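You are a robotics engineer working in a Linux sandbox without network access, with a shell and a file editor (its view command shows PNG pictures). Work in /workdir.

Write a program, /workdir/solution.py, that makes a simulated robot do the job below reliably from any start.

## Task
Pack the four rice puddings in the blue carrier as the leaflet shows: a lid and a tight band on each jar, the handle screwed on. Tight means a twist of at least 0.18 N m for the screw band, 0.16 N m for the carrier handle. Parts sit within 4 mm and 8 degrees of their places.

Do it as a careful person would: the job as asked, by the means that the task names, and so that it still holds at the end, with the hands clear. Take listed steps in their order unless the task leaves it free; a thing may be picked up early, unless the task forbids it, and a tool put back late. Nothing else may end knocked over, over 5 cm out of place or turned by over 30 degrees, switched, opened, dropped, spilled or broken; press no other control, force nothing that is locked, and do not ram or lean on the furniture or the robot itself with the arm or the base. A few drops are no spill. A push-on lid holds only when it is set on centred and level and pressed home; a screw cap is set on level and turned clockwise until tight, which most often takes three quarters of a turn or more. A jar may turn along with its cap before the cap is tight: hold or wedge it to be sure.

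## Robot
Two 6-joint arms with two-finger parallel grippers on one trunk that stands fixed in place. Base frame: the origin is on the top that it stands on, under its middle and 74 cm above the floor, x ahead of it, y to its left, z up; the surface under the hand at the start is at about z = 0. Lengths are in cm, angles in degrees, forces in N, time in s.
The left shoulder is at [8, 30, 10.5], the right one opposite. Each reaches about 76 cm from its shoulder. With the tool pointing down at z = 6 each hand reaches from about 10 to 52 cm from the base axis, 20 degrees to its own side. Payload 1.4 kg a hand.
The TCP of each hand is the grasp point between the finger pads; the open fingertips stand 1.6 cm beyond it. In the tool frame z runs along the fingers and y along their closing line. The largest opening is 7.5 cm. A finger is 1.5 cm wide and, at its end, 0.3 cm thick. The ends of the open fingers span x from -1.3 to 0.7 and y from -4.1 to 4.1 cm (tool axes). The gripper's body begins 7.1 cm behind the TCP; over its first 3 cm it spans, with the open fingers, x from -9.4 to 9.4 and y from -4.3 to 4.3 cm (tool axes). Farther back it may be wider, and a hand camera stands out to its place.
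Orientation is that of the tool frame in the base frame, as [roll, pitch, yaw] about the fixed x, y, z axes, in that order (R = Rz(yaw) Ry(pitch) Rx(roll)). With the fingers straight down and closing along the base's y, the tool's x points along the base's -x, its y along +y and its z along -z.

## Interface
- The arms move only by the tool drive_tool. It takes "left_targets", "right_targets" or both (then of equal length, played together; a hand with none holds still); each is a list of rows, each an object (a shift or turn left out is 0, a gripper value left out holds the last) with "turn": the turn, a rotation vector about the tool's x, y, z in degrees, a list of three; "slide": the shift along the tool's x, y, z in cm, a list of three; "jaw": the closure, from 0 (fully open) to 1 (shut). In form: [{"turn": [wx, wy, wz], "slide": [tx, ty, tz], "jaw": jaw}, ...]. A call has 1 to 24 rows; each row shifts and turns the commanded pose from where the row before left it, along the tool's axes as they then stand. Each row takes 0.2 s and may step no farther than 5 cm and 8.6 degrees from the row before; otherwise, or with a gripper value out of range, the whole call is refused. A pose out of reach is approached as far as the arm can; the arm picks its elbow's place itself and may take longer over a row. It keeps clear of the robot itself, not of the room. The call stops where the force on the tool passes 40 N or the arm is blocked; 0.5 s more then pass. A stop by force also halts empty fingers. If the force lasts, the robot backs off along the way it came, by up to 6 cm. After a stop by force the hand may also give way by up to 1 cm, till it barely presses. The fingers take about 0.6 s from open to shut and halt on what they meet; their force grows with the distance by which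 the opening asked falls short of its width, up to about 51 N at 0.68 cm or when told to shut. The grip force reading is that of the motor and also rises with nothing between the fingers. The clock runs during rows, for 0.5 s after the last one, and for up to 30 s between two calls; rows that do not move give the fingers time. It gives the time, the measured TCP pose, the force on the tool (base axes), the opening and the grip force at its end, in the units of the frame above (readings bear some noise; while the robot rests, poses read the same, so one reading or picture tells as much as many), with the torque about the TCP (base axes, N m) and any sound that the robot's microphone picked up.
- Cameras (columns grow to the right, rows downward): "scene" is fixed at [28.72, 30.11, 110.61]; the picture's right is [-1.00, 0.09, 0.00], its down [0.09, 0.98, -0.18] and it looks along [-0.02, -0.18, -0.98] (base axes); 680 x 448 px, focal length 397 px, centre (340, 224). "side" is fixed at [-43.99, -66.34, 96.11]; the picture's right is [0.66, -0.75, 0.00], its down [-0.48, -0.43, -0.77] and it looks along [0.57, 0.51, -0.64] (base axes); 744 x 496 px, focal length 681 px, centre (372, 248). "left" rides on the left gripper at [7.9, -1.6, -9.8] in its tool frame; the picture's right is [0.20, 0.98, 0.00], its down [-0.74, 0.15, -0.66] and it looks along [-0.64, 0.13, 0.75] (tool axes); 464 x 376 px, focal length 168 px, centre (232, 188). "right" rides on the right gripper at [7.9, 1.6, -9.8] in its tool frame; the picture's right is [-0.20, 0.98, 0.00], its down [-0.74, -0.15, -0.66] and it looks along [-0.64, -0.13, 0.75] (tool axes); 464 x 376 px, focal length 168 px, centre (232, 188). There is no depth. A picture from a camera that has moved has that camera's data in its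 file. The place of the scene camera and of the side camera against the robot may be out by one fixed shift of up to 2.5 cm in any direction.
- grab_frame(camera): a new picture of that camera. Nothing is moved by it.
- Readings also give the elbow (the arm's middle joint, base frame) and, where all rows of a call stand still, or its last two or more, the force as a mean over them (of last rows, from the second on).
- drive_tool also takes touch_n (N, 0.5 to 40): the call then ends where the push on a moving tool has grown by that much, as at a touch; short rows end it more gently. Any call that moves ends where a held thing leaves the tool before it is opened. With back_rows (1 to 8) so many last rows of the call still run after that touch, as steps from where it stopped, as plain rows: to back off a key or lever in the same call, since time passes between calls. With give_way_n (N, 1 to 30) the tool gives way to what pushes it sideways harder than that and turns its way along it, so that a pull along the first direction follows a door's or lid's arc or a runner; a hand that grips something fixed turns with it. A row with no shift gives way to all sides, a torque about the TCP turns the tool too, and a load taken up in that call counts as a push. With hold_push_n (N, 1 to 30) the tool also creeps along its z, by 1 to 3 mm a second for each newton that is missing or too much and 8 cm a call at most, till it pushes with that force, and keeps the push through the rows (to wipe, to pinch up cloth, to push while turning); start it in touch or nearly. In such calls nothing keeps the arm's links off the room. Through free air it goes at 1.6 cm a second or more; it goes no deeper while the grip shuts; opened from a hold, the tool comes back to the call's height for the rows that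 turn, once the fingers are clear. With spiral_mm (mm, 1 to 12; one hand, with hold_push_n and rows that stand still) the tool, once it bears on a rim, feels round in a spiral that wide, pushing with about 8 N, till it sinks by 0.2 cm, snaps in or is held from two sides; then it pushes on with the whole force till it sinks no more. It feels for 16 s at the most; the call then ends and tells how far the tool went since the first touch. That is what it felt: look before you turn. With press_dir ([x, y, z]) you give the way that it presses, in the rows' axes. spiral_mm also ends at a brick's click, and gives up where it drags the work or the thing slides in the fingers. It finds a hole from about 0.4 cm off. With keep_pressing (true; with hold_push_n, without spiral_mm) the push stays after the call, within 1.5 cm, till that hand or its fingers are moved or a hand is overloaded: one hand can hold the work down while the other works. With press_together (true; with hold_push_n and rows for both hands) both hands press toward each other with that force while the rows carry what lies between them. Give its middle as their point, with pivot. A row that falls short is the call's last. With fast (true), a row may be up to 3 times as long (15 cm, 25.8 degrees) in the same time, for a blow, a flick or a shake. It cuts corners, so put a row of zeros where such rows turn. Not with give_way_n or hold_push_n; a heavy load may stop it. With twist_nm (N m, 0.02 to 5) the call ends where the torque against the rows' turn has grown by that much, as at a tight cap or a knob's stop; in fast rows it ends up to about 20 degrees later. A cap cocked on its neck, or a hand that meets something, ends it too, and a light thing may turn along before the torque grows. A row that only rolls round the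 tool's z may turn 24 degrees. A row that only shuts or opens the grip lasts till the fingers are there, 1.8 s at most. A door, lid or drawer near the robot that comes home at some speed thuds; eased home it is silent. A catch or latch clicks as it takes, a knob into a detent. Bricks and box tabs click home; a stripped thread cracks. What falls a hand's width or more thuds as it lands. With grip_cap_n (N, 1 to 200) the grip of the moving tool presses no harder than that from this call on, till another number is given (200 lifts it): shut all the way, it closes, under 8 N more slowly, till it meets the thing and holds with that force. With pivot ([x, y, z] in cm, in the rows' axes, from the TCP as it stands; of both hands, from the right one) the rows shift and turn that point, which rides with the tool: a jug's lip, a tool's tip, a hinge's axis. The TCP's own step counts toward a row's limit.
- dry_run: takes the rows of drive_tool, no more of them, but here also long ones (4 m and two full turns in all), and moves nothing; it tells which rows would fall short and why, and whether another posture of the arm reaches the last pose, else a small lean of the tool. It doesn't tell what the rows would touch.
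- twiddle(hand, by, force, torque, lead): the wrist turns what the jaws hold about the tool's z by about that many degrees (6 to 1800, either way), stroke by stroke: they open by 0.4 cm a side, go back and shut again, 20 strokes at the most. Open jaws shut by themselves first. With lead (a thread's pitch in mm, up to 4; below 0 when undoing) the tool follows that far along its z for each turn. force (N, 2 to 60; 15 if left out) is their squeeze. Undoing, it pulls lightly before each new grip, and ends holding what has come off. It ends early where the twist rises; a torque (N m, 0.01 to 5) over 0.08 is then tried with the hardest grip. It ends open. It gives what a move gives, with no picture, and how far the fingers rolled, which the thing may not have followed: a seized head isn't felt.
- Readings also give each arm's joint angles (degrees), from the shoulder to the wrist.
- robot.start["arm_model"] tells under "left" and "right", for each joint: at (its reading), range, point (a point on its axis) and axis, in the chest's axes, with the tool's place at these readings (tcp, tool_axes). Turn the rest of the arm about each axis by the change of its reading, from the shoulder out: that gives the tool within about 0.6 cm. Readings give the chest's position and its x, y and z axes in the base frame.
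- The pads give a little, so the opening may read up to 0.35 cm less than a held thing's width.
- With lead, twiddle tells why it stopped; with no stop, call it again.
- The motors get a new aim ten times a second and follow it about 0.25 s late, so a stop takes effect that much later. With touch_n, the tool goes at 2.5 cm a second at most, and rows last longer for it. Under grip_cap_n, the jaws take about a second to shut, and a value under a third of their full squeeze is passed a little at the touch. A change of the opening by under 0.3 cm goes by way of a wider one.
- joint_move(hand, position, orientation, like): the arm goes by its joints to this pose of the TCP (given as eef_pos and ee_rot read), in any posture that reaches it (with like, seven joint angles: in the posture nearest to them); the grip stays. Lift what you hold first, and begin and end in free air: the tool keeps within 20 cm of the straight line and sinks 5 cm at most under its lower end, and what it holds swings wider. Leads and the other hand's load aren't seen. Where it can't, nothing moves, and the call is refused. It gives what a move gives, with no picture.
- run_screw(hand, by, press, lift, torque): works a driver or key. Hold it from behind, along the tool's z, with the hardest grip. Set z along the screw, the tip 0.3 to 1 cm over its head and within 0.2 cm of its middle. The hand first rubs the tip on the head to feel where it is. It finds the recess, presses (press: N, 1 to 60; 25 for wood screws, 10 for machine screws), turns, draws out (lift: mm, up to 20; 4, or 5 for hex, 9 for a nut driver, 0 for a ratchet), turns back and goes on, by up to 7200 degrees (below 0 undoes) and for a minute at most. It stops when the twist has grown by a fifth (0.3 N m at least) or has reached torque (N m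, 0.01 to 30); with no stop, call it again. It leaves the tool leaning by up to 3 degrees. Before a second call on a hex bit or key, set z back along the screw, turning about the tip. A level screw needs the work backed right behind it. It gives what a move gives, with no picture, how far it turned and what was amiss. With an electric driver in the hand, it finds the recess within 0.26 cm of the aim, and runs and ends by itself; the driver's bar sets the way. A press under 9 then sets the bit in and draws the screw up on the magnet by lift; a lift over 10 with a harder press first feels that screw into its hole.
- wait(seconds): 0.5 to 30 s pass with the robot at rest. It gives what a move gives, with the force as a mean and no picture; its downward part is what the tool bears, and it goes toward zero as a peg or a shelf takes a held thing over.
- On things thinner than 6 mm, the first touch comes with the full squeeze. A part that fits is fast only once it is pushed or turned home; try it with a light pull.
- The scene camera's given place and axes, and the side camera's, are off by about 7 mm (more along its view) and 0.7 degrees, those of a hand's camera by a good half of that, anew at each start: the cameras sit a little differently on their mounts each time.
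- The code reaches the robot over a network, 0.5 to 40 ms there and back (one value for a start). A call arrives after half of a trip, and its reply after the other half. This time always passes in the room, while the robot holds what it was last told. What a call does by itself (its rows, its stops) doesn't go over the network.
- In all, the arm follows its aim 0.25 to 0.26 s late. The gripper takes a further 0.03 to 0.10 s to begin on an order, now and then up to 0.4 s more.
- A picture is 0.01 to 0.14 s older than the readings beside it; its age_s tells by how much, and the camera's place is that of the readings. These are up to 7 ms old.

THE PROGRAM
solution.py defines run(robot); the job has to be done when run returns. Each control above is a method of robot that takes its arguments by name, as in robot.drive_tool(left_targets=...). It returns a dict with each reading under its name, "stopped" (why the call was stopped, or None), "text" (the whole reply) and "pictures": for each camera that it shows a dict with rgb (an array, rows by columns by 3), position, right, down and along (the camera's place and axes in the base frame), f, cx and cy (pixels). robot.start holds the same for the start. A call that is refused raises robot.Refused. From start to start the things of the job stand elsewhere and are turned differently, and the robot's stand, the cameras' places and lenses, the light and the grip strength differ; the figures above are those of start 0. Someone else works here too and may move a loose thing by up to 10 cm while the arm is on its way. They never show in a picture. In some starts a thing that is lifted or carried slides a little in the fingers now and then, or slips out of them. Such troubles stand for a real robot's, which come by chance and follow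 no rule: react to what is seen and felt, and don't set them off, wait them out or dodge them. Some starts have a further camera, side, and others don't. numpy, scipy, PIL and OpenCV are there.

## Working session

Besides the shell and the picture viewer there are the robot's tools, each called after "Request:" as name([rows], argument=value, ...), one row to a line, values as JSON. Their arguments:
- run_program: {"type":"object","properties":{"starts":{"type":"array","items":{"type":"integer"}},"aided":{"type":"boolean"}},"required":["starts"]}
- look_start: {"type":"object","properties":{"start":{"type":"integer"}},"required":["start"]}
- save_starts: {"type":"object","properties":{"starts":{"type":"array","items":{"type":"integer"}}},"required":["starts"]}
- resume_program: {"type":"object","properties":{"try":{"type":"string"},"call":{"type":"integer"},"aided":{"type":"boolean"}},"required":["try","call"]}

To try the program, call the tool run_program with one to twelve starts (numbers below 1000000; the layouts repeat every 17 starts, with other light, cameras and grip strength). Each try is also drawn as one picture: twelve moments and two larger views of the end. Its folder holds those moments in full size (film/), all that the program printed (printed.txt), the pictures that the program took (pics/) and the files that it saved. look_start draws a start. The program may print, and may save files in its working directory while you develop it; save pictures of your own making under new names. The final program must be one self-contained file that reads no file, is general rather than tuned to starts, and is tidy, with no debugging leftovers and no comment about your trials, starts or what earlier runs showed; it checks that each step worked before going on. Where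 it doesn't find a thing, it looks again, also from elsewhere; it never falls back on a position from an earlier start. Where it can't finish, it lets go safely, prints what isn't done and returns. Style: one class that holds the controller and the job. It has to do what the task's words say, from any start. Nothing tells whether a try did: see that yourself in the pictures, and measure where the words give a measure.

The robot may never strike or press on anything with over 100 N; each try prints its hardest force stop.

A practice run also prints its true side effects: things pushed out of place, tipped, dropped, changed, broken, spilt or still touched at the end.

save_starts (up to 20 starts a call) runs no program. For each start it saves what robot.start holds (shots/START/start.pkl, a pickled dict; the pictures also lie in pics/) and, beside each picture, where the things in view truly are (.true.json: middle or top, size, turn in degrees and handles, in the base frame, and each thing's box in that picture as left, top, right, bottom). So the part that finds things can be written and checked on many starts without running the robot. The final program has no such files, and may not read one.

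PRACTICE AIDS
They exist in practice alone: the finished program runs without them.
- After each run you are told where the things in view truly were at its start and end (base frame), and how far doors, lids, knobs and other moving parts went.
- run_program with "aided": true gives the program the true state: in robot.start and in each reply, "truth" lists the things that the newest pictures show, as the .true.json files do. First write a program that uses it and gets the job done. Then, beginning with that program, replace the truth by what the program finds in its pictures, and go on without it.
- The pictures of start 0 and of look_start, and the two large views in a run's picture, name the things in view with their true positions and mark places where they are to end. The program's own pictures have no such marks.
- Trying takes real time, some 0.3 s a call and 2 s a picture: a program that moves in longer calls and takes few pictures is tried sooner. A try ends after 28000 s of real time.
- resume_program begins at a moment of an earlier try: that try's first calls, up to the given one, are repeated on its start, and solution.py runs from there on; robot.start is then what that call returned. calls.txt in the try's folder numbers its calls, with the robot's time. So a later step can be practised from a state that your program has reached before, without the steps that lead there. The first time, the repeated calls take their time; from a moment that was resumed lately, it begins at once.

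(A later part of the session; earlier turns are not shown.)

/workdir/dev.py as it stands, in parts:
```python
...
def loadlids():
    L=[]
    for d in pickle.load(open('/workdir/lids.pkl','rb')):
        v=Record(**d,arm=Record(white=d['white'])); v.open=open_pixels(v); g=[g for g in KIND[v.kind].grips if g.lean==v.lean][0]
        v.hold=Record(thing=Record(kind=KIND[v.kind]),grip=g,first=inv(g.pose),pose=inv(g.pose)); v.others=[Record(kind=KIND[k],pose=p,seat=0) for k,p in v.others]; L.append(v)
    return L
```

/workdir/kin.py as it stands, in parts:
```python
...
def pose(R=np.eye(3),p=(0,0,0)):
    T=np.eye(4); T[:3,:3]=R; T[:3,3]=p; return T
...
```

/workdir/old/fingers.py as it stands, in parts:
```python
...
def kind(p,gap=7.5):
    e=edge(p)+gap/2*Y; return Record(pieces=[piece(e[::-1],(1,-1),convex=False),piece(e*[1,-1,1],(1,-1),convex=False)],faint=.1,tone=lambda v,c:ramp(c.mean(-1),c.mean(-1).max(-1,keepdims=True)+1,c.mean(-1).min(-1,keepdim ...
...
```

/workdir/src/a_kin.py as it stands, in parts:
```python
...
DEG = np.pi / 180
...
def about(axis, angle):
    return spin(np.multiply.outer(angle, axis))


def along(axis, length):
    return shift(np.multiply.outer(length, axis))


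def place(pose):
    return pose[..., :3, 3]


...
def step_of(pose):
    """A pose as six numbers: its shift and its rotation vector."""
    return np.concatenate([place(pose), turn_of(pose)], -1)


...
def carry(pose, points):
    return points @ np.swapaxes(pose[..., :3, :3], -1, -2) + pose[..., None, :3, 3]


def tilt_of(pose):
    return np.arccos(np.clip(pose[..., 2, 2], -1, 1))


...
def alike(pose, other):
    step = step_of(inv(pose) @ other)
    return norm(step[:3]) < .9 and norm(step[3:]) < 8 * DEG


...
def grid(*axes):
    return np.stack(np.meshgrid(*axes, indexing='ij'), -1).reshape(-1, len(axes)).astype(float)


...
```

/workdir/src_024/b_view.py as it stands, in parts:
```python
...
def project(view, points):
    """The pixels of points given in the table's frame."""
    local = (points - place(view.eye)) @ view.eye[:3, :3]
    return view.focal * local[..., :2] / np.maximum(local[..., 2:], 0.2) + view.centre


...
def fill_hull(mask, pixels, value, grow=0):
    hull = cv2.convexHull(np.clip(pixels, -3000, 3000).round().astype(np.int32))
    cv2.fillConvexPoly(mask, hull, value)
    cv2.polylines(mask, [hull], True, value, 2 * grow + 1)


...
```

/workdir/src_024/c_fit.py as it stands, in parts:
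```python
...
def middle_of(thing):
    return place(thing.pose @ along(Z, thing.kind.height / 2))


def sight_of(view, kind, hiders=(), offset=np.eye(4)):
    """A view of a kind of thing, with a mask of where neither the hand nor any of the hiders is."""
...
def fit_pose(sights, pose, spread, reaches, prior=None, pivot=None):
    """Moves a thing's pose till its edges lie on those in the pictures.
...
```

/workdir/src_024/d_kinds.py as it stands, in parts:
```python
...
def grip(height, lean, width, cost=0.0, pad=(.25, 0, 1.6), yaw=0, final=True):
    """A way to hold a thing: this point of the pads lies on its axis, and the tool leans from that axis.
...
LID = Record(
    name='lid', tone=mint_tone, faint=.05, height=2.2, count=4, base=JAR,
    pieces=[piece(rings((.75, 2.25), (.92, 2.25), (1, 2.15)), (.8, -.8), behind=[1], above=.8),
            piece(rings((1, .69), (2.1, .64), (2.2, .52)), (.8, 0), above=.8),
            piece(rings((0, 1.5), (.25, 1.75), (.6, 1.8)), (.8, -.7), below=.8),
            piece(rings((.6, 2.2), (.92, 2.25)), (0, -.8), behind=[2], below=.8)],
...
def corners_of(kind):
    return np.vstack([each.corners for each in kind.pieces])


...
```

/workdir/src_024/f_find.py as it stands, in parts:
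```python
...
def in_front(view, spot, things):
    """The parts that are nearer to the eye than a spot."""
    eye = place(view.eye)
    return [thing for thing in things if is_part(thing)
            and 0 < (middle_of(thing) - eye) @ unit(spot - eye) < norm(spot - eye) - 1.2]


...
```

```bash
cd /workdir; cat src/h_job.py | sed -n 1,290p
```

```text
# -------------------------------------------------------------------------------------- the job

# Postures of the left arm; the right one mirrors them.
RAISED = np.array([0, 10, -15, 70, 0, 0]) * DEG
PARKED = np.array([32, -35, 15, 65, 0, 0]) * DEG
SURVEY = np.array([[-20, 0, 8, 65, -35, -85], [-10, -25, 15, 80, -40, -40], [-25, 0, -10, 80, -25, -10],
                   [-30, 5, -10, 70, -15, 40], [-30, 2, 5, 75, 35, 90], [6, -15, 23, 75, 35, 90],
                   [5, -10, 10, 75, 30, 95], [11, 10, -15, 80, 0, 55], [10, -5, 0, 75, -35, -40],
                   [25, -10, 18, 70, -35, -85]]) * DEG
TIGHT = 0.26  # N m: well over the 0.18 and 0.16 that are asked, as the reading includes some friction
PATIENCE, SETBACK = 45, 4


class PuddingPacker:
    """Drives the two arms and does the job. A step that doesn't work out raises RuntimeError."""

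    def __init__(self, robot):
        self.robot = robot
        self.setbacks = RuntimeError, ValueError, robot.Refused
        self.dice = np.random.default_rng(0)
        self.carrier = Record(kind=CARRIER, pose=None, seat=None)
        self.things = [self.carrier]
        self.clutter = None
        self.handled = set()
        self.arms = []
        for name, side in (('left', 1), ('right', -1)):
            mirror = np.array([side, 1, 1, 1, side, side])
            foot = np.multiply(robot.start['arm_model'][name]['point'][0], [1, 1, 0])
            self.arms.append(Record(name=name, mirror=mirror, parked=PARKED * mirror, base=shift(foot + 10.5 * Z),
                                    errors=USUAL_ERRORS, mount=None, joints=np.zeros(6), play=np.zeros(6),
                                    hold=None, failures=[]))
        self.absorb(robot.start)
        for arm, other in zip(self.arms, self.arms[::-1]):
            arm.other, arm.aim = other, arm.read

    # ---- moving

    def absorb(self, reply):
        for arm in self.arms:
            turn = Rotation.from_euler('xyz', reply[arm.name + '_ee_rot'], degrees=True).as_rotvec()
            arm.read = inv(arm.base) @ shift(reply[arm.name + '_eef_pos']) @ spin(turn)
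            joints = solve_joints(arm.read)
            arm.play = np.clip(arm.play + (joints - arm.joints) / (.15 * DEG), -1, 1)
            arm.joints, arm.gap = joints, reply[arm.name + '_grip_width']
            arm.tool = true_tool(arm, arm.joints, arm.play)

    def drive(self, paths, pace=1.0, trust=.55, **limits):
        """Leads arms along dense paths of motor poses, and gives the reason if they don't get there.

        The aim is the pose that the standing command would give in free air; trust says how far
        the reading at the end corrects it.
        """
        rows = {arm.name + '_targets': rows_along(path, pace) for arm, path in paths}
        count, trouble = 1 + max(map(len, rows.values())), None
        rows = {name: own + [{'slide': [0, 0, 0]}] * (count - len(own)) for name, own in rows.items()}
        for first in range(0, count, 24):
            reply = self.robot.drive_tool(**{name: own[first:first + 24] for name, own in rows.items()}, **limits)
            self.absorb(reply)
            trouble = reply['stopped'] or ('out of reach' if 'out of reach' in reply['text'] else None)
            if trouble:
                break
        for arm, path in paths:
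            arm.aim = arm.read if trouble else path[-1] @ pose_of(trust * step_of(inv(path[-1]) @ arm.read))
            if arm.hold and arm.gap < arm.hold.grip.width - .8:
                name, arm.hold = arm.hold.thing.kind.name, None
                raise RuntimeError(f'the {name} has slipped out')
        return trouble

    def swing(self, *routes, **options):
        """Moves arms by their joints; each route is an arm and its postures."""
        return self.drive([(arm, joint_path(arm, postures)) for arm, postures in routes], trust=.25, **options)

    def can_swing(self, arm, postures):
        rows = rows_along(joint_path(arm, postures), .5, most=24)
        return 'fall short' not in self.robot.dry_run(**{arm.name + '_targets': rows})['text']

    def glide(self, arm, tool, **options):
        """Moves the tool in a straight line."""
        step = step_of(inv(arm.aim) @ tool_frame(motor_joints(arm, tool)))
        return self.drive([(arm, arm.aim @ pose_of(np.linspace(0, step, 200)))], **options)

    def follow(self, arm, tools, **options):
        return self.drive([(arm, np.concatenate([[arm.aim], tool_frame(motor_joints(arm, tools))]))], **options)

    def room(self, arm, *ignored):
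        return room_around(arm, without(self.things, *ignored), self.clutter)

    def travel(self, arm, goal, gap=None, onward=()):
        """Takes the hand, with what it holds, over everything to a posture, from which it must be able to go onward.

        Tells whether there was a way.
        """
        hold = arm.hold
        if goal is None:
            return False
        if gap is not None:
            self.ready_jaws(arm, gap)
        if hold:
            load = carry(hold.pose, corners_of(hold.thing.kind)[::4])
            upright = hold.pose[:3, 2] if hold.thing.kind is JAR else None
            paths = find_paths(self.room(arm, hold.thing), arm, goal, arm.gap, load, upright)
        else:
            paths = find_paths(self.room(arm), arm, goal, arm.gap)
        path = next((path for path in paths[:6] if self.can_swing(arm, [*path, *onward])), None)
        if path and self.swing((arm, path), pace=.55 if hold else 1):
            raise RuntimeError(f'the {arm.name} hand was stopped on its way')
        return bool(path)

    def park(self, arm):
        if abs(arm.joints - arm.parked).max() > 5 * DEG and not self.travel(arm, arm.parked):
            self.swing((arm, [np.r_[arm.joints[0], RAISED[1:]], arm.parked]), pace=.5)

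    def withdraw(self, arm, rise, pose=np.eye(4)):
        """Draws the hand up and back from a thing that lies so."""
        joints = hover_over(arm, arm.tool, pose, rise)
        if joints is not None:
            self.glide(arm, true_tool(arm, joints), pace=.3, trust=.25)

    def set_jaws(self, arm, gap, squeeze=200):
        rows = [{'jaw': float(np.clip(1 - gap / 7.5, 0, 1))}, {'slide': [0, 0, 0]}]
        self.absorb(self.robot.drive_tool(**{arm.name + '_targets': rows}, grip_cap_n=squeeze))

    def ready_jaws(self, arm, gap):
        """Sets empty jaws ahead of a move, as a dry run judges by the jaws as they stand."""
        if abs(arm.gap - gap) > .25:
            self.set_jaws(arm, gap)

    # ---- looking

    def look(self, arm):
        picture = self.robot.grab_frame(camera=arm.name)['pictures'][arm.name]
        if arm.mount is None:
            turn = Rotation.from_matrix(np.transpose([picture[key] for key in ('right', 'down', 'along')]))
            arm.mount = inv(arm.base @ arm.read) @ shift(picture['position']) @ spin(turn.as_rotvec())
        view = Record(arm=arm, image=np.ascontiguousarray(picture['rgb'], np.uint8), focal=picture['f'],
                      centre=np.array([picture['cx'], picture['cy']]) - .5,
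                      joints=arm.joints, play=arm.play, gap=arm.gap)
        aim_view(view)
        view.open = open_pixels(view)
        return view

    def tour(self):
        """Views of the whole table; no two tours look from quite the same places."""
        for arm in self.arms:
            self.ready_jaws(arm, 7.5)
        views = []
        postures = SURVEY + self.dice.uniform([-3, -4, -3, -6, -6, -12], [2, 0, 0, 2, 6, 12], SURVEY.shape) * DEG
        for pair in [*zip(postures, np.roll(postures, -5, axis=0)), (PARKED, PARKED)]:
            if self.swing(*[(arm, [joints * arm.mirror]) for arm, joints in zip(self.arms, pair)]):
                raise RuntimeError('an arm was stopped while looking round')
            views += [self.look(arm) for arm in self.arms]
        return views

    def circle_carrier(self, arm):
        """Views of the carrier from postures that differ as much as they can."""
        sample_view, views = self.look(arm), []
        for joints in carrier_postures(sample_view, self.carrier.pose, self.dice) + [arm.parked]:
            for lift in np.array([0, 4, 8, 12]) * DEG:
                middle = (arm.joints + joints) / 2 - [0, lift, lift, 0, 0, 0]
                centres, radii = arm_balls(arm, np.linspace([arm.joints, joints], middle, 6), 7.5)
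                if (centres[..., 2] - radii)[..., :-3].min() > 14.8:
                    break
            if self.swing((arm, [middle, joints])):
                raise RuntimeError('an arm was stopped while looking at the carrier')
            views.append(self.look(arm))
        return views

    def prepare(self):
        """Finds the carrier, calibrates the arms on it and takes stock."""
        self.swing(*[(arm, [np.r_[arm.joints[0], RAISED[1:]]]) for arm in self.arms])
        views = self.tour()
        for arm in self.arms:
            arm.white = white_of([view for view in views if view.arm is arm])
        self.carrier.pose = spot_carrier(views)
        for arm in self.arms:
            views += self.circle_carrier(arm)
        self.carrier.pose = calibrate(self.arms, views, self.carrier.pose)
        if min(sum(view.arm is arm and view.miss < 6 for view in views) for arm in self.arms) < 7:
            raise RuntimeError('the carrier was not seen well enough')
        self.take_stock(views)

    def seated(self, kind=None):
        return [thing for thing in self.things if thing.seat is not None and (kind is None or thing.kind is kind)]

    def seat_pose(self, kind, seat):
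        return self.carrier.pose @ shift(kind.seats[seat])

    def seat(self, thing, seat, height):
        """Notes that a thing is in a seat, and how high it still stands on its thread."""
        thing.seat, thing.height, thing.done = seat, height, not thing.kind.pitch
        thing.pose = self.seat_pose(thing.kind, seat) @ along(Z, max(height, 0))

    def loose(self):
        return [thing for thing in self.things if is_part(thing) and thing.seat is None]

    def is_covered(self, thing):
        """Tells whether what goes on a seated thing lies on it, if only aslant."""
        return any(norm(middle_of(other) - place(self.seat_pose(other.kind, thing.seat)) - Z) < 2.3
                   for other in self.things if is_part(other) and other.kind.base is thing.kind)

    def locate_carrier(self, views):
        """Measures where the carrier stands now, along with what is in it."""
        old, parts = self.carrier.pose, [thing for thing in self.things if is_part(thing)]
        sights = [sight_of(view, CARRIER, parts) for view in views]
        sights += [sight_of(view, shown_kind(thing), in_front(view, middle_of(thing), parts), inv(old) @ thing.pose)
                   for view in views for thing in self.seated() if not (thing.kind is LID and self.is_covered(thing))]
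        fit = fit_pose(sights, old, (.2, .2, .06, .15, .15, 1.2), (4, 3, 2, 1.2, 1))
        if fit.count < 50:
            return fit
        if fit.score < .45 and len(views) > 1:
            guess = spot_carrier(views, place(old) - 25, place(old) + 25)
            guess = max(guess @ about(Z, QUARTERS), key=lambda pose: pose[:3, 0] @ old[:3, 0])
            sights = [sight_of(sight.view, sight.kind, (), sight.offset) for sight in sights]
            fit = fit_pose(sights, guess, (3, 3, .06, .15, .15, 10), (9, 7, 5, 3, 2, 1.2, 1))
        elif fit.score < .45:
            raise RuntimeError('the carrier is not where it was')
        self.carrier.pose = shift(place(fit.pose) * [1, 1, 0]) @ about(Z, yaw_of(fit.pose))
        for thing in self.seated():
            thing.pose = self.carrier.pose @ inv(old) @ thing.pose
        return fit

    def sights(self, views, thing):
        others = without(self.things, thing)
        return [sight_of(view, shown_kind(thing), in_front(view, middle_of(thing), others)) for view in views]

    def check_seat(self, views, thing):
        """Tells whether a thing is seen to sit level and at the right depth in its place."""
        fit = fit_seated(self.sights(views, thing), thing)
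        offset = place(fit.pose) - place(thing.pose)
        return (fit.score > .52 and norm(offset[:2]) < .6 and abs(offset[2]) < .3 + .2 * thing.kind.entry
                and tilt_of(fit.pose) < 6 * DEG)

    def enlist(self, found):
        """Adds the surest of the things found, so far as they are missing and not in each other's place."""
        for thing in sorted(found, key=lambda thing: -thing.score):
            kind, thing.seat, thing.riders = thing.kind, None, []
            rivals = [other for other in self.things[1:]
                      if is_part(other) == is_part(thing) and (other.seat is None or other.kind is kind)]
            apart = all(norm(middle_of(other) - middle_of(thing)) > (20 if kind is BOARD else 3.5) for other in rivals)
            if self.missing(kind) and apart:
                for seat in self.open_seats(kind) if is_part(thing) else ():
                    offset = place(thing.pose) - place(self.seat_pose(kind, seat))
                    if norm(offset - kind.travel / 2 * Z) < .7 and tilt_of(thing.pose) < 5 * DEG:
                        self.seat(thing, seat, np.clip(offset[2], 0, kind.travel))
                thing.stray = bool(kind.name in self.handled and carrier_edge(middle_of(thing), self.things) < 4.5)
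                self.things.append(thing)

    def missing(self, kind):
        return kind.count - sum(thing.kind is kind for thing in self.things)

    def take_stock(self, views):
        """Finds all that lies loose; what has been handled may also have fallen over."""
        self.things = [self.carrier] + self.seated()
        for kind in (BOARD, HANDLE, JAR, LID, BAND):
            if self.missing(kind):
                found = find_all(views, kind, self.things, guesses(views, kind, self.things))
                if kind.name in self.handled:
                    seats = [self.seat_pose(kind, seat) for seat in self.open_seats(kind)]
                    places = [[pose, *cocked(kind, pose)] for pose in seats]
                    places += [perched(kind, jar) for jar in self.seated(JAR) if kind.base is not CARRIER]
                    places += fallen_guesses(views, kind, self.things, found)
                    found += find_all(views, kind, self.things, places)
                self.enlist(found)
        self.clutter = clutter_distances(views, self.things)

    def survey(self):
        """Looks round, takes stock and checks what is on top in each seat. What isn't right there is sought anew."""
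        views, packed = self.tour(), self.seated()
        self.things = [self.carrier] + packed
        self.locate_carrier(best_views(views, middle_of(self.carrier)))
        self.take_stock(views)
        while amiss := [thing for thing in packed if not self.is_covered(thing)
                        and not self.check_seat(best_views(views, middle_of(thing)), thing)]:
            self.things, packed = without(self.things, *amiss), without(packed, *amiss)
            self.take_stock(views)

    # ---- handling

    def take_hold(self, arm, thing, grip, tool):
        """Brings the open fingers round a thing and grips it."""
        for attempt in range(4):
            miss = place(arm.tool) - place(tool)
            if (norm(miss[:2]) < .25 and abs(miss[2]) < .3) or self.glide(arm, tool, pace=.12, touch_n=14):
                break
            if attempt and norm(place(arm.tool) - place(tool)) > norm(miss) - .05:
                break
        if norm(place(arm.tool) - place(tool)) < .8:
            self.set_jaws(arm, 0, thing.kind.squeeze)
```

```bash
cd /workdir; cat src/h_job.py | sed -n 290,570p
```

```text
            self.set_jaws(arm, 0, thing.kind.squeeze)
        if abs(arm.gap - grip.width) > .45:
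            self.set_jaws(arm, grip.opening, thing.kind.squeeze)
            arm.failures.append(tool)
            raise RuntimeError(f'the fingers missed the {thing.kind.name}')

    def pick(self, move):
        """Lifts a thing. The hand stays empty if the move has to be planned anew."""
        arm, thing, grip, kind = move.arm, move.thing, move.grip, move.thing.kind
        planned = thing.pose @ about(Z, move.yaw) @ grip.pose
        self.park(arm.other)
        hover = hover_over(arm, planned, thing.pose, kind.rise)
        if not self.travel(arm, hover, grip.opening, [motor_joints(arm, planned)]):
            arm.failures.append(planned)
            self.park(arm)
            return
        fit = fit_loose(self.sights([self.look(arm)], thing), thing.pose, self.things)
        if fit.share < .3:
            fit.pose = thing.pose
        elif fit.score < .5:
            raise RuntimeError(f'the {kind.name} is not where it was')
        tool, thing.pose = fit.pose @ inv(thing.pose) @ planned, fit.pose
        if not alike(tool, planned):
            return
        if not self.can_swing(arm, [motor_joints(arm, tool)]):
            arm.failures.append(tool)
            return
        self.handled.add(kind.name)
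        self.take_hold(arm, thing, grip, tool)
        held = shift(place(inv(arm.tool) @ tool) * [1, 0, 1]) @ inv(grip.pose)
        arm.hold = Record(thing=thing, grip=grip, first=held, pose=held, origin=thing.pose)
        if thing.seat is not None:
            thing.riders = without(stacked_at(self.things, thing.pose), thing)
            self.things, thing.seat = without(self.things, *thing.riders), None
            self.glide(arm, along(Z, 2) @ arm.tool, pace=.15, trust=0)
        self.withdraw(arm, 3, thing.pose)

    def measure_hold(self, view, hold):
        fit = fit_hold(view, hold, self.seated())
        hold.pose, hold.thing.pose = inv(view.tool) @ fit.pose, fit.pose
        return fit

    def approach(self, arm, goal, height):
        """Brings what the hand holds over its goal and measures both. Gives the tool pose that sets it there."""
        hold, kind = arm.hold, arm.hold.thing.kind
        turns = along(Z, kind.travel * (goal.seat is not None)) @ about(Z, kind.yaws)
        for _ in range(4):
            room = self.room(arm, hold.thing, *stacked_at(self.things, goal.pose))
            costs = tool_costs(room, arm, goal.pose @ turns @ inv(hold.pose), hold.grip.opening, 2 * Z)
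            planned = goal.pose @ turns[costs.argmin()] @ inv(hold.pose)
            if np.isinf(costs.min()) or not self.travel(arm, raised(arm, planned, height * Z)):
                break
            view = self.look(arm)
            self.measure_hold(view, hold)
            if goal.seat is not None:
                self.locate_carrier([view])
                goal.pose = self.seat_pose(kind, goal.seat)
            tool = goal.pose @ turns[costs.argmin()] @ inv(hold.pose)
            if alike(tool, planned):
                return tool
        raise RuntimeError(f'there is no way to set the {kind.name} down as it is held')

    def lower(self, arm, tool, foot, entry):
        """Lowers the tool to its pose step by step, easing what it holds past an edge with a light push.

        Tells whether it got there.
        """
        for height in (entry + .9, entry + .4):
            goal = along(Z, height) @ tool
            if self.glide(arm, goal, pace=.1, touch_n=25) or arm.tool[2, 3] > goal[2, 3] + .8:
                return False
        for _ in range(2):
            miss = place(arm.tool) - place(tool)
            if norm(miss[:2]) > .12:
                self.glide(arm, along(Z, min(miss[2], entry + .6)) @ tool, pace=.1)
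        for height in [h for h in (entry - .7, entry - 1.3) if h > .3] + [-.45]:
            goal, enough = along(Z, height) @ tool, tool[2, 3] + max(height + .45, .4 * entry)
            trouble = self.glide(arm, goal, pace=.08, trust=0)
            if not trouble and arm.tool[2, 3] > enough:
                phase = np.linspace(0, 6 * np.pi, 400)
                size = np.minimum(np.minimum(phase, phase[::-1]) / 4, 1)
                stir = shift(foot + .25 * np.c_[size * np.cos(phase), size * np.sin(phase), 0 * size])
                trouble = self.follow(arm, stir @ about(Z, 2 * DEG * size * np.sin(.7 * phase)) @ shift(-foot) @ goal,
                                      pace=.045, trust=0)
            if trouble or arm.tool[2, 3] > enough:
                return False
        return True

    def put(self, arm, goal):
        """Carries a thing to a seat or to a spot, sets it down, starts its thread and lets go of it."""
        hold, thing, kind = arm.hold, arm.hold.thing, arm.hold.thing.kind
        entry, nudge = .7 if goal.seat is None else kind.entry, np.zeros(3)
        height = entry + min(1.2 + kind.height / 4, 2.8)
        for _ in range(5):
            tool = shift(nudge) @ self.approach(arm, goal, height)
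            before = hold.pose
            down = self.lower(arm, tool, place(goal.pose), entry)
            if kind is not JAR or not down:
                self.measure_hold(self.look(arm), hold)
            if down and alike(before, hold.pose):
                break
            if not alike(before, hold.pose):
                nudge = 0 * nudge
            elif nudge.any():
                nudge = about(Z, 120 * DEG)[:3, :3] @ nudge
            else:
                nudge = .27 * unit((place(tool) - place(arm.tool)) * [1, 1, 0])
            self.glide(arm, along(Z, 2) @ arm.tool, pace=.2, trust=.6)
        else:
            raise RuntimeError(f'the {kind.name} does not go into its place')
        if goal.seat is not None:
            self.seat(thing, goal.seat, kind.travel)
            for rider in thing.riders:
                self.seat(rider, goal.seat, 0)
            self.things += thing.riders
        thing.pose = goal.rest if goal.seat is None else shift(-nudge) @ tool @ before
        thing.stray, arm.hold = False, None
        if goal.seat is not None and kind.pitch:
            self.stroke(arm, thing, inv(before), hold.grip.opening)
        self.set_jaws(arm, hold.grip.opening, kind.squeeze)
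        self.withdraw(arm, kind.rise)

    def set_aside(self, arm):
        """Puts down what the hand holds at the handiest free spot, or back where it lay."""
        hold, kind, room = arm.hold, arm.hold.thing.kind, self.room(arm, arm.hold.thing)
        goals = [Record(seat=None, pose=hold.origin, rest=hold.origin, cost=8)]
        goals += [Record(seat=None, pose=pose, rest=rest, cost=cost) for spot in free_spots(room, self.things, arm)
                  for rest, poses, costs in set_downs(arm, kind, spot) for pose, cost in zip(poses, costs)]
        tools = np.array([goal.pose @ about(Z, kind.yaws) @ inv(hold.pose) for goal in goals])
        costs = tool_costs(room, arm, tools, hold.grip.opening, 2 * Z).min(1)
        costs += [goal.cost + .1 * norm(place(goal.pose) - place(arm.tool)) + self.dice.random() for goal in goals]
        self.put(arm, goals[costs.argmin()])

    def make_way(self, stuck):
        """A move that takes a neighbour away from a thing that can't be gripped; for a stray, even a packed jar."""
        neighbours = without(self.loose(), stuck) + self.seated(JAR) * stuck.stray
        gaps = [norm(middle_of(thing) - middle_of(stuck)) for thing in neighbours]
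        moves = (choose_move(self.arms, self.things, self.clutter, [neighbours[i]], {})
                 for i in np.argsort(gaps) if gaps[i] < 12)
        return next(filter(None, moves), None)

    def bring(self, kind):
        """Moves one loose thing to a free seat, or a step nearer. What has strayed onto the carrier goes first."""
        movers = [thing for thing in self.loose() if thing.kind is kind]
        movers = [thing for thing in movers if thing.stray] or movers
        targets = {seat: self.seat_pose(kind, seat) for seat in self.open_seats(kind)}
        if not movers:
            raise RuntimeError(f'no loose {kind.name} is seen')
        move = choose_move(self.arms, self.things, self.clutter, movers, targets) or self.make_way(movers[0])
        if not move:
            raise RuntimeError(f'no {kind.name} can be gripped where it lies')
        self.pick(move)
        if move.arm.hold:
            self.put(move.arm, move.goal)
            if move.goal.seat is not None and not self.check_seat([self.look(move.arm)], move.thing):
                raise RuntimeError(f'the {kind.name} does not sit right')

    def stroke(self, arm, thing, holding, opening):
        """Turns a gripped thing clockwise as far as the arm can. Gives what stopped it, and the angle."""
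        kind, axis = thing.kind, shift(place(thing.pose))
        start = yaw_of(arm.tool @ inv(holding))
        turns = np.arange(0, 190, .5) * DEG
        sink = kind.pitch * turns / (2 * np.pi) + .25 * ramp(turns, 0, 10 * DEG)
        tools = axis @ along(Z, -sink) @ about(Z, start - turns) @ holding
        room, joints = self.room(arm, *stacked_at(self.things, axis)), motor_joints(arm, tools[10::10])
        able = (joint_room(joints) > DEG) & (joints[:, 2] > min(STRETCHED, arm.joints[2]) - 4 * DEG)
        able &= crowding(room, arm, joints, opening, 1)[0] > .1
        trouble = self.follow(arm, tools[:10 * np.r_[able, False].argmin() + 1], pace=.8, trust=0, twist_nm=TIGHT)
        turned = (start - yaw_of(arm.tool @ inv(holding)) + 1) % (2 * np.pi) - 1
        self.seat(thing, thing.seat, thing.height - kind.pitch * turned / (2 * np.pi))
        return trouble, turned

    def reach_for_turning(self, thing):
        """Brings the hand that has the longest stroke over a seated thing. Gives its arm, grip and first yaw."""
        kind, axis, options = thing.kind, shift(place(thing.pose)), []
        for arm in self.arms:
            room, at_hand = self.room(arm, *stacked_at(self.things, axis)), norm(place(arm.tool) - place(axis)) < 20
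            for grip in (grip for grip in kind.grips if grip.final):
                yaws = longest_stroke(room, arm, axis, grip.pose, grip.opening)
                if len(yaws) > 4:
                    options.append((min(len(yaws), 32) - 3 * grip.cost + 3 * at_hand, arm, grip, yaws[0]))
        for _, arm, grip, start in sorted(options, key=lambda option: -option[0]):
            self.park(arm.other)
            if self.travel(arm, hover_over(arm, axis @ about(Z, start) @ grip.pose, axis, kind.rise), grip.opening):
                return arm, grip, start
        raise RuntimeError(f'there is no room to turn the {kind.name}')

    def screw(self, thing):
        """Turns a seated thing, stroke by stroke, till the twist stops it twice at the same angle."""
        kind, (arm, grip, start) = thing.kind, self.reach_for_turning(thing)
        self.locate_carrier([self.look(arm)])
        stops, lowest = 0, thing.height - kind.pitch - 2 * kind.travel
        while True:
            self.take_hold(arm, thing, grip, shift(place(thing.pose)) @ about(Z, start) @ grip.pose)
            trouble, turned = self.stroke(arm, thing, grip.pose, grip.opening)
            stops = 0 if not trouble else stops + 1 if turned < 20 * DEG else 1
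            self.set_jaws(arm, grip.opening, kind.squeeze)
            if stops == 2 or thing.height < lowest:
                break
            back = about(Z, np.linspace(start - turned, start, 400))
            self.follow(arm, shift(place(thing.pose)) @ back @ grip.pose, trust=.4)
        self.withdraw(arm, kind.rise)
        view = self.look(arm)
        self.locate_carrier([view])
        thing.done = stops == 2 and thing.height < .3 * kind.travel
        if not (self.check_seat([view], thing) and thing.done):
            raise RuntimeError(f'the {kind.name} does not sit right')

    # ---- the whole job

    def open_seats(self, kind):
        """The seats that are ready for a thing of this kind and have no finished one."""
        ready = range(kind.count) if kind.base is CARRIER else [thing.seat for thing in self.seated(kind.base)]
        return set(ready) - {thing.seat for thing in self.seated(kind) if thing.done}

    def unfinished(self):
        return [thing.kind for thing in self.loose() if thing.stray] + [kind for kind in PARTS if self.open_seats(kind)]

    def advance(self, kind):
        slack = [thing for thing in self.seated(kind) if not thing.done]
        if slack:
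            self.screw(slack[0])
        else:
            self.bring(kind)

    def let_go(self, arm):
        """Lowers what the hand holds till it touches, and opens."""
        hold = arm.hold
        lowest = carry(arm.tool @ hold.pose, corners_of(hold.thing.kind))[:, 2].min()
        arm.hold = None
        self.glide(arm, along(Z, -lowest) @ arm.tool, pace=.1, touch_n=7)
        self.set_jaws(arm, hold.grip.opening)

    def clear_hands(self):
        for arm in self.arms:
            if arm.hold:
                try:
                    self.set_aside(arm)
                except self.setbacks as setback:
                    print(f'Letting go: {setback}.')
            if arm.hold:
                self.let_go(arm)
            if abs(arm.joints - arm.parked).max() > 5 * DEG:
                self.withdraw(arm, 4)
                self.park(arm)

    def run(self):
        """Works through the kinds in the leaflet's order. Each step costs its kind some patience, a setback more."""
        patience, unsure = {kind.name: PATIENCE for kind in PARTS}, True
        while due := [kind for kind in self.unfinished() if patience[kind.name] > 0]:
            try:
                if self.clutter is None:
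                    self.prepare()
                elif unsure:
                    self.clear_hands()
                    self.survey()
                else:
                    self.advance(due[0])
                unsure = False
            except self.setbacks as setback:
                print(f'Looking again: {setback}.')
                unsure = True
            patience[due[0].name] -= SETBACK if unsure else 1
        try:
            self.clear_hands()
        except self.setbacks as setback:
            print(f'Not done: the hands are not clear, as {setback}.')
        for kind in PARTS:
            count = sum(thing.done for thing in self.seated(kind))
            if count < kind.count:
                print(f'Not done: {kind.count - count} of {kind.count} {kind.name}s.')


def run(robot):
    PuddingPacker(robot).run()
```

```bash
cd /workdir; grep -l "lids.pkl" *.py; for f in $(grep -l "lids.pkl" t*.py); do echo "== $f"; cat $f; done; cat tail.py
```

```text
dev.py
t63.py
== t63.py
from dev import *
import glob,re
# collect in-hand lid/band views with nominal hold and truth
out=[]
for f in sorted(glob.glob('runs/0[12]*/views.pkl')):
    run=f.split('/')[1]
    if run[:3]<'017' or run[:3]=='019': continue
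    A,V=loadrun(run); C,G=tframe(V); lean=None
    for l in open(f'runs/{run}/log.txt'):
        w=l.split()
        if 'PICK' in l: kind=w[3]; lean=float(w[6]); k=0; seat='seat None' not in l
        m=re.search(r'#(\d+) +hold ([\d.]+) n\d+ \[(.*?)\] \[(.*?)\] gap \S+ tilt ([\d.]+) TRUE d\[(.*?)\] z\S+ tilt (\d+)',l)
        if m and abs(lean)<44:
            v=byn(V,int(m.group(1))); g=[g for g in KIND[kind].grips if g.lean==lean][0]; a=lambda i:np.array(m.group(i).split(),float)
            pose=inv(g.pose)@pose_of(np.r_[a(3),a(4)*DEG]); mid=place(v.tool@pose@along(Z,KIND[kind].height/2))+a(6)
            k==0 and seat and out.append(dict(kind=kind,run=run,n=v.n,k=k,seat=seat,lean=lean,old=pose,mid=mid,tilt=int(m.group(7)),image=v.image,tool=v.tool,eye=v.eye,focal=v.focal,centre=v.centre,gap=v.gap,white=v.arm.white,others=[(t.kind.name,t.pose) for t in v.things if t.seat is not None])); k+=1
pickle.dump(out,open('lids.pkl','wb')); print(len(out))


# ================= dev only
import pickle, time, traceback
np.set_printoptions(precision=2, suppress=True, linewidth=250)
NAMES = {'jar': 'pudding jar', 'lid': 'pudding jar lid', 'band': 'screw band', 'handle': 'carrier handle', 'carrier': 'jar carrier'}
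DROPS = []; SEED = 0; BREAK = False; COCK = []
class Spy:
    def __init__(s, robot, job): s.robot = robot; s.start = robot.start; s.Refused = robot.Refused; s.job = job; s.n = 0; s.r = robot.start; s.truth = None; s.calls = []
    def __getattr__(s, name):
        def f(**k):
            drop = name == 'drive_tool' and s.job.dropping
            if drop:
                arm = s.job.dropping; s.job.dropping = None; rows = k[arm.name + '_targets']; at = int(s.job.chance.uniform(.15, .9) * (len(rows) - 1))
                rows = [dict(row) for row in rows[:at + 3]][:20]; rows[min(at, len(rows) - 1)]['jaw'] = max(0, 1 - (arm.gap + .7) / 7.5)
                k = {arm.name + '_targets': rows + [{'slide': [0, 0, 0]}] * 2 + [{'jaw': 1}]}
            r = getattr(s.robot, name)(**k); s.n += 1
            if drop: r['stopped'] = 'injected'; s.job.log('DROP at row', at, place(arm.tool))
            if name == 'grab_frame': s.truth = r.get('truth')
            elif name == 'dry_run': s.dry = r['text']
            else:
                s.r = r; s.calls.append((k, {a: b for a, b in r.items() if a not in ('pictures', 'truth', 'text')}))
                extra = [l for l in r['text'].split('\n') if not l.startswith(('t:', 'left_', 'right_', 'chest')) and 'joints allow' not in l and 'stops so far' not in l and 'mean' not in l]
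                if extra and 'torque grew' not in extra[0]: s.job.log('   !', str(extra)[:90])
            return r
        return f
class Dev(PuddingPacker):
    def __init__(s, robot):
        s.out = open('log.txt', 'w'); s.saved = []; s.G = None; s.moves = []
        s.dropping = None; s.chance = np.random.default_rng(SEED + int(1000 * sum(robot.start['left_eef_pos']))); s.picks = {}
        s.drops = {(name, int(s.chance.integers(1, 1 + (1 if name == 'handle' else 4)))) for name in DROPS}
        s.lowered = {}; s.cock = {name: int(s.chance.choice([2, 4, 4])) for name in COCK}
        super().__init__(Spy(robot, s))
    def swing(s, *routes, **k):
        arm = routes[0][0]
        if arm.hold and (key := (arm.hold.thing.kind.name, s.picks.get(arm.hold.thing.kind.name))) in s.drops: s.drops.remove(key); s.dropping = arm
        return super().swing(*routes, **k)
    def log(s, *a): print('%4.0f #%d' % (s.robot.r['t'], s.robot.n), *a, file=s.out, flush=True)
    def tr(s, kind, pose):
        "truth minus belief, both relative to the carrier"
        T = s.robot.truth
        if not T: return ''
        tc = [t for t in T if t['name'] == 'jar carrier']
        if tc and (s.G is None or norm(place(pose)[:2] - place(s.carrier.pose)[:2]) < 9):
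            tc = tc[0]; C = s.carrier.pose
            G = shift(place(C)) @ about(Z, ((yaw_of(C) / DEG - tc['yaw'] + 45) % 90 - 45) * DEG) @ shift([-tc['centre'][0], -tc['centre'][1], 0])
            if s.G is None: s.G = G
        else: G = s.G
        L = [t for t in T if t['name'] == NAMES[kind.name]]
        if G is None or not L: return 'truth?'
        m = place(pose @ along(Z, kind.height / 2)); t = min(L, key=lambda t: norm(carry(G, np.array([t['centre']]))[0] - m))
        return 'TRUE d%s z%.1f tilt %s yaw %s' % (carry(G, np.array([t['centre']]))[0] - m, t['centre'][2], t['tilt'], t['yaw'])
    def drive(s, paths, **k):
        pre = [(a.aim, a.joints) for a, _ in paths]; r = super().drive(paths, **k)
        for (a, p), b in zip(paths, pre): s.moves.append(dict(arm=a.name, aim0=b[0], q0=b[1], path=solve_joints(p[np.linspace(0, len(p) - 1, 30).astype(int)]), q=a.joints, k=k, r=r, n=s.robot.n, gap=a.gap, by=traceback.extract_stack()[-3].name))
        return r
    def look(s, arm):
        v = super().look(arm); v.truth = s.robot.truth; d = dict(vars(v), arm=arm.name, open=None, truth=s.robot.truth, n=s.robot.n, by=traceback.extract_stack()[-2].name, things=[(t.kind.name, t.pose, t.seat) for t in s.things])
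        with open('views.pkl', 'ab') as f: pickle.dump(d, f)
        return v
    def take_stock(s, views):
        t0 = time.process_time(); super().take_stock(views)
        pickle.dump([dict(errors=a.errors, mount=a.mount, white=a.white) for a in s.arms], open('cal.pkl', 'wb')); np.save('clutter.npy', s.clutter)
        s.log('STOCK', ' '.join('%s(%.0f,%.0f t%.0f %.2f)' % (t.kind.name[:2], *place(t.pose)[:2], tilt_of(t.pose) / DEG, t.score) for t in s.things[1:] if t.seat is None), 'cpu %.0f' % (time.process_time() - t0), [sum(v.arm is a and getattr(v, 'miss', 9) < 6 for v in views) for a in s.arms])
        T = {(t['name'], tuple(np.round(t['centre']))): t for v in views for t in v.truth or []}
        if s.G is not None:
            for t in T.values():
                k = [k for k in PARTS if NAMES[k.name] == t['name']]; p = carry(s.G, np.array([t['centre']]))[0]
                if k and not any(o.kind is k[0] and norm(middle_of(o) - p) < .8 and abs(tilt_of(o.pose) / DEG - t['tilt']) < 10 for o in s.things): s.log('   UNFOUND', k[0].name, p, 'tilt', t['tilt'], 'yaw', t['yaw'])
    def locate_carrier(s, views):
        old = s.carrier.pose; f = super().locate_carrier(views); d = step_of(inv(old) @ f.pose)
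        s.log('  carrier %.2f n%d' % (f.score, f.count), place(f.pose) - place(old), '%.1f' % (d[5] / DEG), [(t['centre'], t['yaw']) for t in s.robot.truth or [] if t['name'] == 'jar carrier']); return f
    def sights(s, views, thing): s.seen = thing; return super().sights(views, thing)
    def measured(s, f): thing = s.seen; s.seen = None; s.log('  measure', thing.kind.name, '%.2f n%d' % (f.score, f.count), place(f.pose) - place(thing.pose), 'tilt %.1f' % (tilt_of(f.pose) / DEG), s.tr(thing.kind, f.pose))
    seen = None
    def measure_hold(s, view, hold):
        f = super().measure_hold(view, hold); d = step_of(hold.grip.pose @ hold.pose)
        s.log('  hold %.2f n%d' % (f.score, f.count), d[:3], (d[3:] / DEG).round(1), 'gap', view.gap, 'tilt %.1f' % (tilt_of(f.pose) / DEG), s.tr(hold.thing.kind, f.pose)); return f
    def pick(s, move):
        s.log('PICK', move.thing.kind.name, move.arm.name, 'lean', move.grip.lean, 'cost %.1f' % move.cost, place(move.thing.pose), 't%.0f' % (tilt_of(move.thing.pose) / DEG), 'seat', move.goal.seat, place(move.goal.pose), 't%.0f' % (tilt_of(move.goal.pose) / DEG), (motor_joints(move.arm, move.thing.pose @ about(Z, move.yaw) @ move.grip.pose) / DEG).round()); return super().pick(move)
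    def take_hold(s, arm, thing, grip, tool):
        try: return super().take_hold(arm, thing, grip, tool)
        finally: s.picks[thing.kind.name] = s.picks.get(thing.kind.name, 0) + (thing.seat is None); s.log('  grip', arm.gap, s.robot.r[arm.name + '_finger_force'], place(arm.tool) - place(tool))
    def glide(s, arm, tool, **k):
        r = super().glide(arm, tool, **k)
        if s.goal is not None: s.log('    low cmd %.2f' % (tool[2, 3] - s.goal[2, 3]), place(arm.tool) - place(s.goal), 'F', s.robot.r[arm.name + '_contact_force'])
        return r
    def follow(s, arm, tools, **k):
        r = super().follow(arm, tools, **k)
        if s.goal is not None: s.log('    stir', place(arm.tool) - place(s.goal), 'F', s.robot.r[arm.name + '_contact_force'])
        return r
    goal = None
    def lower(s, arm, tool, *a, **k):
        name = arm.hold.thing.kind.name
        if name in COCK and carrier_edge(a[0], s.things) < 0:
            s.lowered[name] = s.lowered.get(name, 0) + 1
            if s.lowered[name] == s.cock[name]:
                off, up = {'lid': (.38, .4), 'jar': (.55, 1.7), 'band': (.6, .9)}[name]
                tool = shift(about(Z, s.chance.uniform(0, 6.28))[:3, 0] * off + up * Z) @ tool; s.log('DROP cocked', name)
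                s.glide(arm, along(Z, .7) @ tool, pace=.1); s.glide(arm, tool, pace=.08); return True
        s.goal = tool
        try: r = super().lower(arm, tool, *a, **k); s.log('  lower', r); return r
        finally: s.goal = None
    def stroke(s, arm, thing, *a):
        r = super().stroke(arm, thing, *a); s.log('  stroke', arm.name, r[0] and r[0][:12], '%.0f total %.0f' % (r[1] / DEG, (thing.kind.travel - thing.height) / thing.kind.pitch * 360), 'z %.2f' % arm.tool[2, 3], 'M', s.robot.r[arm.name + '_wrist_torque'], 'F', s.robot.r[arm.name + '_contact_force'], arm.gap); return r
    def can_swing(s, arm, p):
        r = super().can_swing(arm, p)
        if not r: s.log('   dry', s.robot.dry[27:110])
        return r
    def check_seat(s, views, thing):
        r = super().check_seat(views, thing)
        if not r: s.log('  NOT SEATED', thing.kind.name, thing.seat)
        return r
    def breakaway(s, thing):
        kind, axis, options = thing.kind, shift(place(thing.pose)), []
        for arm in s.arms:
            room = s.room(arm, *stacked_at(s.things, axis))
            for grip in (grip for grip in kind.grips if grip.final):
                yaws = longest_stroke(room, arm, axis, grip.pose, grip.opening)
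                options += [(min(len(yaws), 32) - 3 * grip.cost, arm, grip, yaws[len(yaws) // 2] - 25 * DEG)] if len(yaws) > 12 else []
        _, arm, grip, start = max(options, key=lambda o: o[0]); s.park(arm.other)
        if not s.travel(arm, hover_over(arm, axis @ about(Z, start) @ grip.pose, axis, kind.rise), grip.opening): return
        s.locate_carrier([s.look(arm)]); axis = shift(place(thing.pose))
        s.take_hold(arm, thing, grip, axis @ about(Z, start) @ grip.pose); M = []; L = []; A = np.r_[0:24:2, 24:60:6]
        for a, b in zip(A, A[1:]):
            s.follow(arm, axis @ about(Z, start + np.linspace(a, b, 50) * DEG) @ grip.pose, pace=.1, trust=0)
            M.append(s.robot.r[arm.name + '_wrist_torque'][2]); L.append(((start + b * DEG - yaw_of(arm.tool @ inv(grip.pose))) / DEG + 180) % 360 - 180)
        s.log('BREAK', kind.name, arm.name, 'Mz', np.array(M), 'lag', np.round(L, 1))
        s.set_jaws(arm, grip.opening, kind.squeeze); s.withdraw(arm, kind.rise)
    def finale(s):
        T = {(t['name'], tuple(np.round(t['centre']))): t for v in s.tour() for t in v.truth or []}
        s.log('END', {k: sorted(t['centre'][2] for t in T.values() if t['name'] == n) for k, n in NAMES.items()})
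        for thing in s.seated(HANDLE) + s.seated(BAND)[::2]: s.breakaway(thing)
        s.clear_hands()
    def advance(s, kind):
        try: super().advance(kind)
        except Exception as e: s.log('SETBACK', repr(e)); raise
def run(robot):
    t = time.time(); job = Dev(robot)
    def spied(g):
        def f(*a):
            r = g(*a)
            if job.seen: job.measured(r)
            return r
        return f
    globals().update(fit_loose=spied(fit_loose), fit_seated=spied(fit_seated))
    try:
        job.run()
        if BREAK: job.finale()
    finally:
        pickle.dump((job.robot.calls, job.moves), open('calls.pkl', 'wb')); print('real %.0f cpu %.0f' % (time.time() - t, time.process_time()))
```

```bash
cd /workdir; cat src/c_fit.py; grep -n "def alike" -A6 src/*.py
```

```text
def silhouette(piece, eye):
    """A piece's outline as a loop of rays from the eye, and the outward normal of each link."""
    rays = piece.corners - eye
    ahead = unit(np.clip(0, rays.min(0), rays.max(0)))
    across = unit(np.cross(ahead, [.48, .6, .64]))
    flat = rays @ np.c_[across, np.cross(ahead, across)] / np.maximum(rays @ ahead, 1e-3)[:, None]
    order = cv2.convexHull(flat.astype(np.float32), returnPoints=False).ravel()
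    rays = rays[np.r_[order, order[0]]]
    return rays, unit(np.cross(rays[1:], rays[:-1]))


def contour(view, kind, pose):
    """Points on a thing's edges in its own frame, a pixel's length across each, and the piece it is of."""
    eye = place(inv(pose) @ view.eye)
    outlines = [silhouette(piece, eye) for piece in kind.pieces]
    found = []
    for index, (piece, (loop, normals)) in enumerate(zip(kind.pieces, outlines)):
        run = np.r_[0, np.cumsum(norm(np.diff(unit(loop), axis=0), axis=1))] * view.focal
        marks = np.arange(0.5, run[-1], max(2.0, run[-1] / 150))
        rays = np.stack([np.interp(marks, run, column) for column in loop.T], -1)
        across = normals[np.searchsorted(run, marks) - 1] * norm(rays, axis=1, keepdims=True) / view.focal
        keep = np.full(len(rays), piece.above < eye[2] < piece.below)
        for other in piece.behind:
            keep &= (unit(rays) @ outlines[other][1].T).max(1) * view.focal > 0.5
        for other in piece.within:
            keep &= (unit(rays) @ outlines[other][1].T).max(1) * view.focal < -2
        found.append((rays[keep] + eye, across[keep], np.full(keep.sum(), index)))
    return [np.concatenate(column) for column in zip(*found)]


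def middle_of(thing):
    return place(thing.pose @ along(Z, thing.kind.height / 2))


def sight_of(view, kind, hiders=(), offset=np.eye(4)):
    """A view of a kind of thing, with a mask of where neither the hand nor any of the hiders is."""
    mask = view.open.copy()
    for thing in hiders:
        for part in thing.kind.pieces:
            fill_hull(mask, project(view, carry(thing.pose, part.corners)), 0, grow=1)
    return Record(view=view, kind=kind, mask=mask, offset=offset)


def match_edges(sight, pose, reach):
    """For each edge point in sight: how far off the likeliest edge of the picture lies, and how good it is."""
    view, kind = sight.view, sight.kind
    points, across, owner = contour(view, kind, pose @ sight.offset)
    points, across = carry(sight.offset, points), across @ sight.offset[:3, :3].T
    seen = sees(view, carry(pose, points), sight.mask)
    if seen.sum() < 8:
        return None
    points, across, owner = points[seen], across[seen], owner[seen]
    span = np.ceil(2 * reach) + 2.5
    offsets = np.arange(-span, span + .1, .5)
    colours = sample(view.image, project(view, carry(pose, points[:, None] + offsets[:, None] * across[:, None])),
                     cv2.INTER_CUBIC)
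    slope = norm(colours[:, 6:-2] - colours[:, 2:-6], axis=2)
    before, peak, after = slope[:, :-2], slope[:, 1:-1], slope[:, 2:]
    tone = kind.tone(*tint(colours, view.arm.white))
    inside, outside = tone[:, 1:-9], tone[:, 9:-1]
    inner, outer = np.array([piece.sides for piece in kind.pieces])[owner].T[..., None]
    contrast = peak / (kind.faint * (colours[:, 5:-5].mean(2) + 40))
    quality = (((peak >= before) & (peak > after)) * contrast ** 2 / (1 + contrast ** 2)
               * (1 - abs(inner) * abs(inside - (inner > 0))) * (1 - abs(outer) * abs(outside - (outer > 0))))
    offsets = offsets[5:-5] + .25 * (before - after) / np.minimum(before - 2 * peak + after, -1e-3)
    best = np.arange(len(points)), (quality * np.exp(-.5 * (offsets / reach) ** 2)).argmax(1)
    pull = across / (across ** 2).sum(1, keepdims=True)
    return Record(offsets=offsets[best].clip(-span, span), quality=quality[best], profile=quality, share=seen.mean(),
                  slopes=np.c_[pull, np.cross(points, pull)])


DICE = np.random.default_rng(0).normal(size=(1500, 6)) * np.linspace(0, 1, 1500)[:, None] ** .25


def likeliest_step(slopes, profile, stiffness, reach):
    """Tries many steps of a pose at once, and gives the one that puts most of its points on edges."""
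    profile = cv2.blur(cv2.dilate(profile.astype(np.float32), np.ones((1, 4))), (4, 1), anchor=(1, 0))
    profile[:, [0, -1]] = profile.mean()
    steps = DICE @ np.linalg.cholesky(inv(slopes.T @ slopes / len(slopes) / (.7 * reach) ** 2 + stiffness)).T
    rows = np.arange(0, len(slopes), 1 + len(slopes) // 300)
    columns = (2 * steps @ slopes[rows].T + profile.shape[1] / 2).clip(0, profile.shape[1] - 1).astype(int)
    return steps[np.argsort(profile[rows, columns].sum(1))[-1]]


def fit_pose(sights, pose, spread, reaches, prior=None, pivot=None):
    """Moves a thing's pose till its edges lie on those in the pictures.

    The spread says how far (cm, degrees) it may lie from the prior, in the table's axes or at a
    pivot's; the reaches say how far edges are sought in each round. The score, from 0 to 1, is the
    share of edges that were found.
    """
    prior = pose if prior is None else prior
    local = inv(shift(place(prior)) if pivot is None else pivot) @ prior
    turn = local[:3, :3]
    scaled = np.block([[turn, np.cross(place(local), turn.T).T], [0 * turn, turn]])
    scaled /= (spread * ERROR_UNITS[BASE])[:, None]
    stiffness = scaled.T @ scaled
    fit = Record(pose=pose, score=0.0, scores=np.zeros(0), count=0, share=0.0, certainty=0 * stiffness)
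    for reach in reaches:
        matches = [m for m in (match_edges(sight, fit.pose, reach) for sight in sights) if m]
        if not matches:
            fit.score = 0.0
            break
        slopes, offsets, quality, profile = (np.concatenate([getattr(m, name) for m in matches])
                                             for name in ('slopes', 'offsets', 'quality', 'profile'))
        if reach > 3:
            fit.pose = fit.pose @ pose_of(likeliest_step(slopes, profile, stiffness, reach))
            continue
        away, step = step_of(inv(prior) @ fit.pose), np.zeros(6)
        for scale in (reach, .7 * reach, .5 * reach, .4 * reach):
            weights = quality / (1 + ((offsets - slopes @ step) / scale) ** 2) ** 2 / (4 * max(1.0, scale ** 2))
            fit.certainty = slopes.T * weights @ slopes
            step = np.linalg.solve(fit.certainty + stiffness, slopes.T @ (weights * offsets) - stiffness @ away)
        fit.pose = fit.pose @ pose_of(step)
        hits = [m.quality * np.exp(-.5 * ((m.offsets - m.slopes @ step) / .8) ** 2) for m in matches]
        fit.score, fit.scores = np.concatenate(hits).mean(), np.array([hit.mean() for hit in hits])
        fit.count, fit.share = len(quality), max(m.share for m in matches)
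    return fit
src/a_kin.py:78:def alike(pose, other):
src/a_kin.py-79-    step = step_of(inv(pose) @ other)
src/a_kin.py-80-    return norm(step[:3]) < .9 and norm(step[3:]) < 8 * DEG
src/a_kin.py-81-
src/a_kin.py-82-
src/a_kin.py-83-def unit(vector):
src/a_kin.py-84-    return vector / (norm(vector, axis=-1, keepdims=True) + 1e-12)
```

```bash
cd /workdir; sed -i "s/if run\[:3\]<'017' or run\[:3\]=='019': continue/if run[:3]<'017' or run[:3] in('019','024','025','026','027'): continue/" t63.py; time python t63.py
cat > t78.py <<'E'
from dev import *
L=[v for v in loadlids() if v.seat and v.k==0 and v.kind=='lid']
def fh(view,hold,others,spread,kind=LID):
    gripped, last = view.tool @ hold.first, view.tool @ hold.pose
    pads = view.tool @ along(Z, .8) @ about(Y, (hold.grip.lean - 180) * DEG)
    view, corners = Record(**{**vars(view), 'open': view.open.copy()}), carry(hold.first, corners_of(kind))
    before_fingers = corners[corners[:, 0] >= min(.7, corners[:, 0].max())]
    fill_hull(view.open, project(view, carry(view.tool, before_fingers)), 1, grow=1)
    view.open[[0, 1, 2, -3, -2, -1]] = view.open[:, [0, 1, 2, -3, -2, -1]] = 0
    higher = [other for other in others if middle_of(other)[2] > last[2, 3]]
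    sight = sight_of(view, kind, in_front(view, place(last), higher)); fits=[]
    for guess in [last] + [along(Z, -slide) @ pads @ about(Y, swing * DEG) @ inv(pads) @ gripped for slide, swing in grid(np.arange(0, min(kind.height / 2, 2.5), .6), (0, -8, 8, -17, 17))]:
        fit = fit_pose([sight], guess, spread, (7, 4, 3, 2, 1.2, 1)[2 * (guess is last):], pivot=pads)
        fits.append((fit.score, alike(fit.pose,last), (view.mid-place(fit.pose@along(Z,kind.height/2)))@pads[:3,:3], tilt_of(fit.pose)/DEG, step_of(inv(last)@fit.pose)))
    return fits
out=[]
SP=[(.4,.1,.4,1.5,4,4),(1,.1,1,1.5,8,4),(.2,.1,.2,1.5,3,4),(.6,.1,.6,1.5,6,4)]
for v in L: out.append((v.run,v.n,v.tilt,v.lean,[fh(v,v.hold,v.others,sp) for sp in SP]))
pickle.dump(out,open('o.pkl','wb')); print(len(out))
E
time python t78.py
```

```text
715
229
real	0m11.092s
user	0m5.187s
sys	0m3.301s

real	1m42.427s
user	1m39.498s
sys	0m0.326s
```

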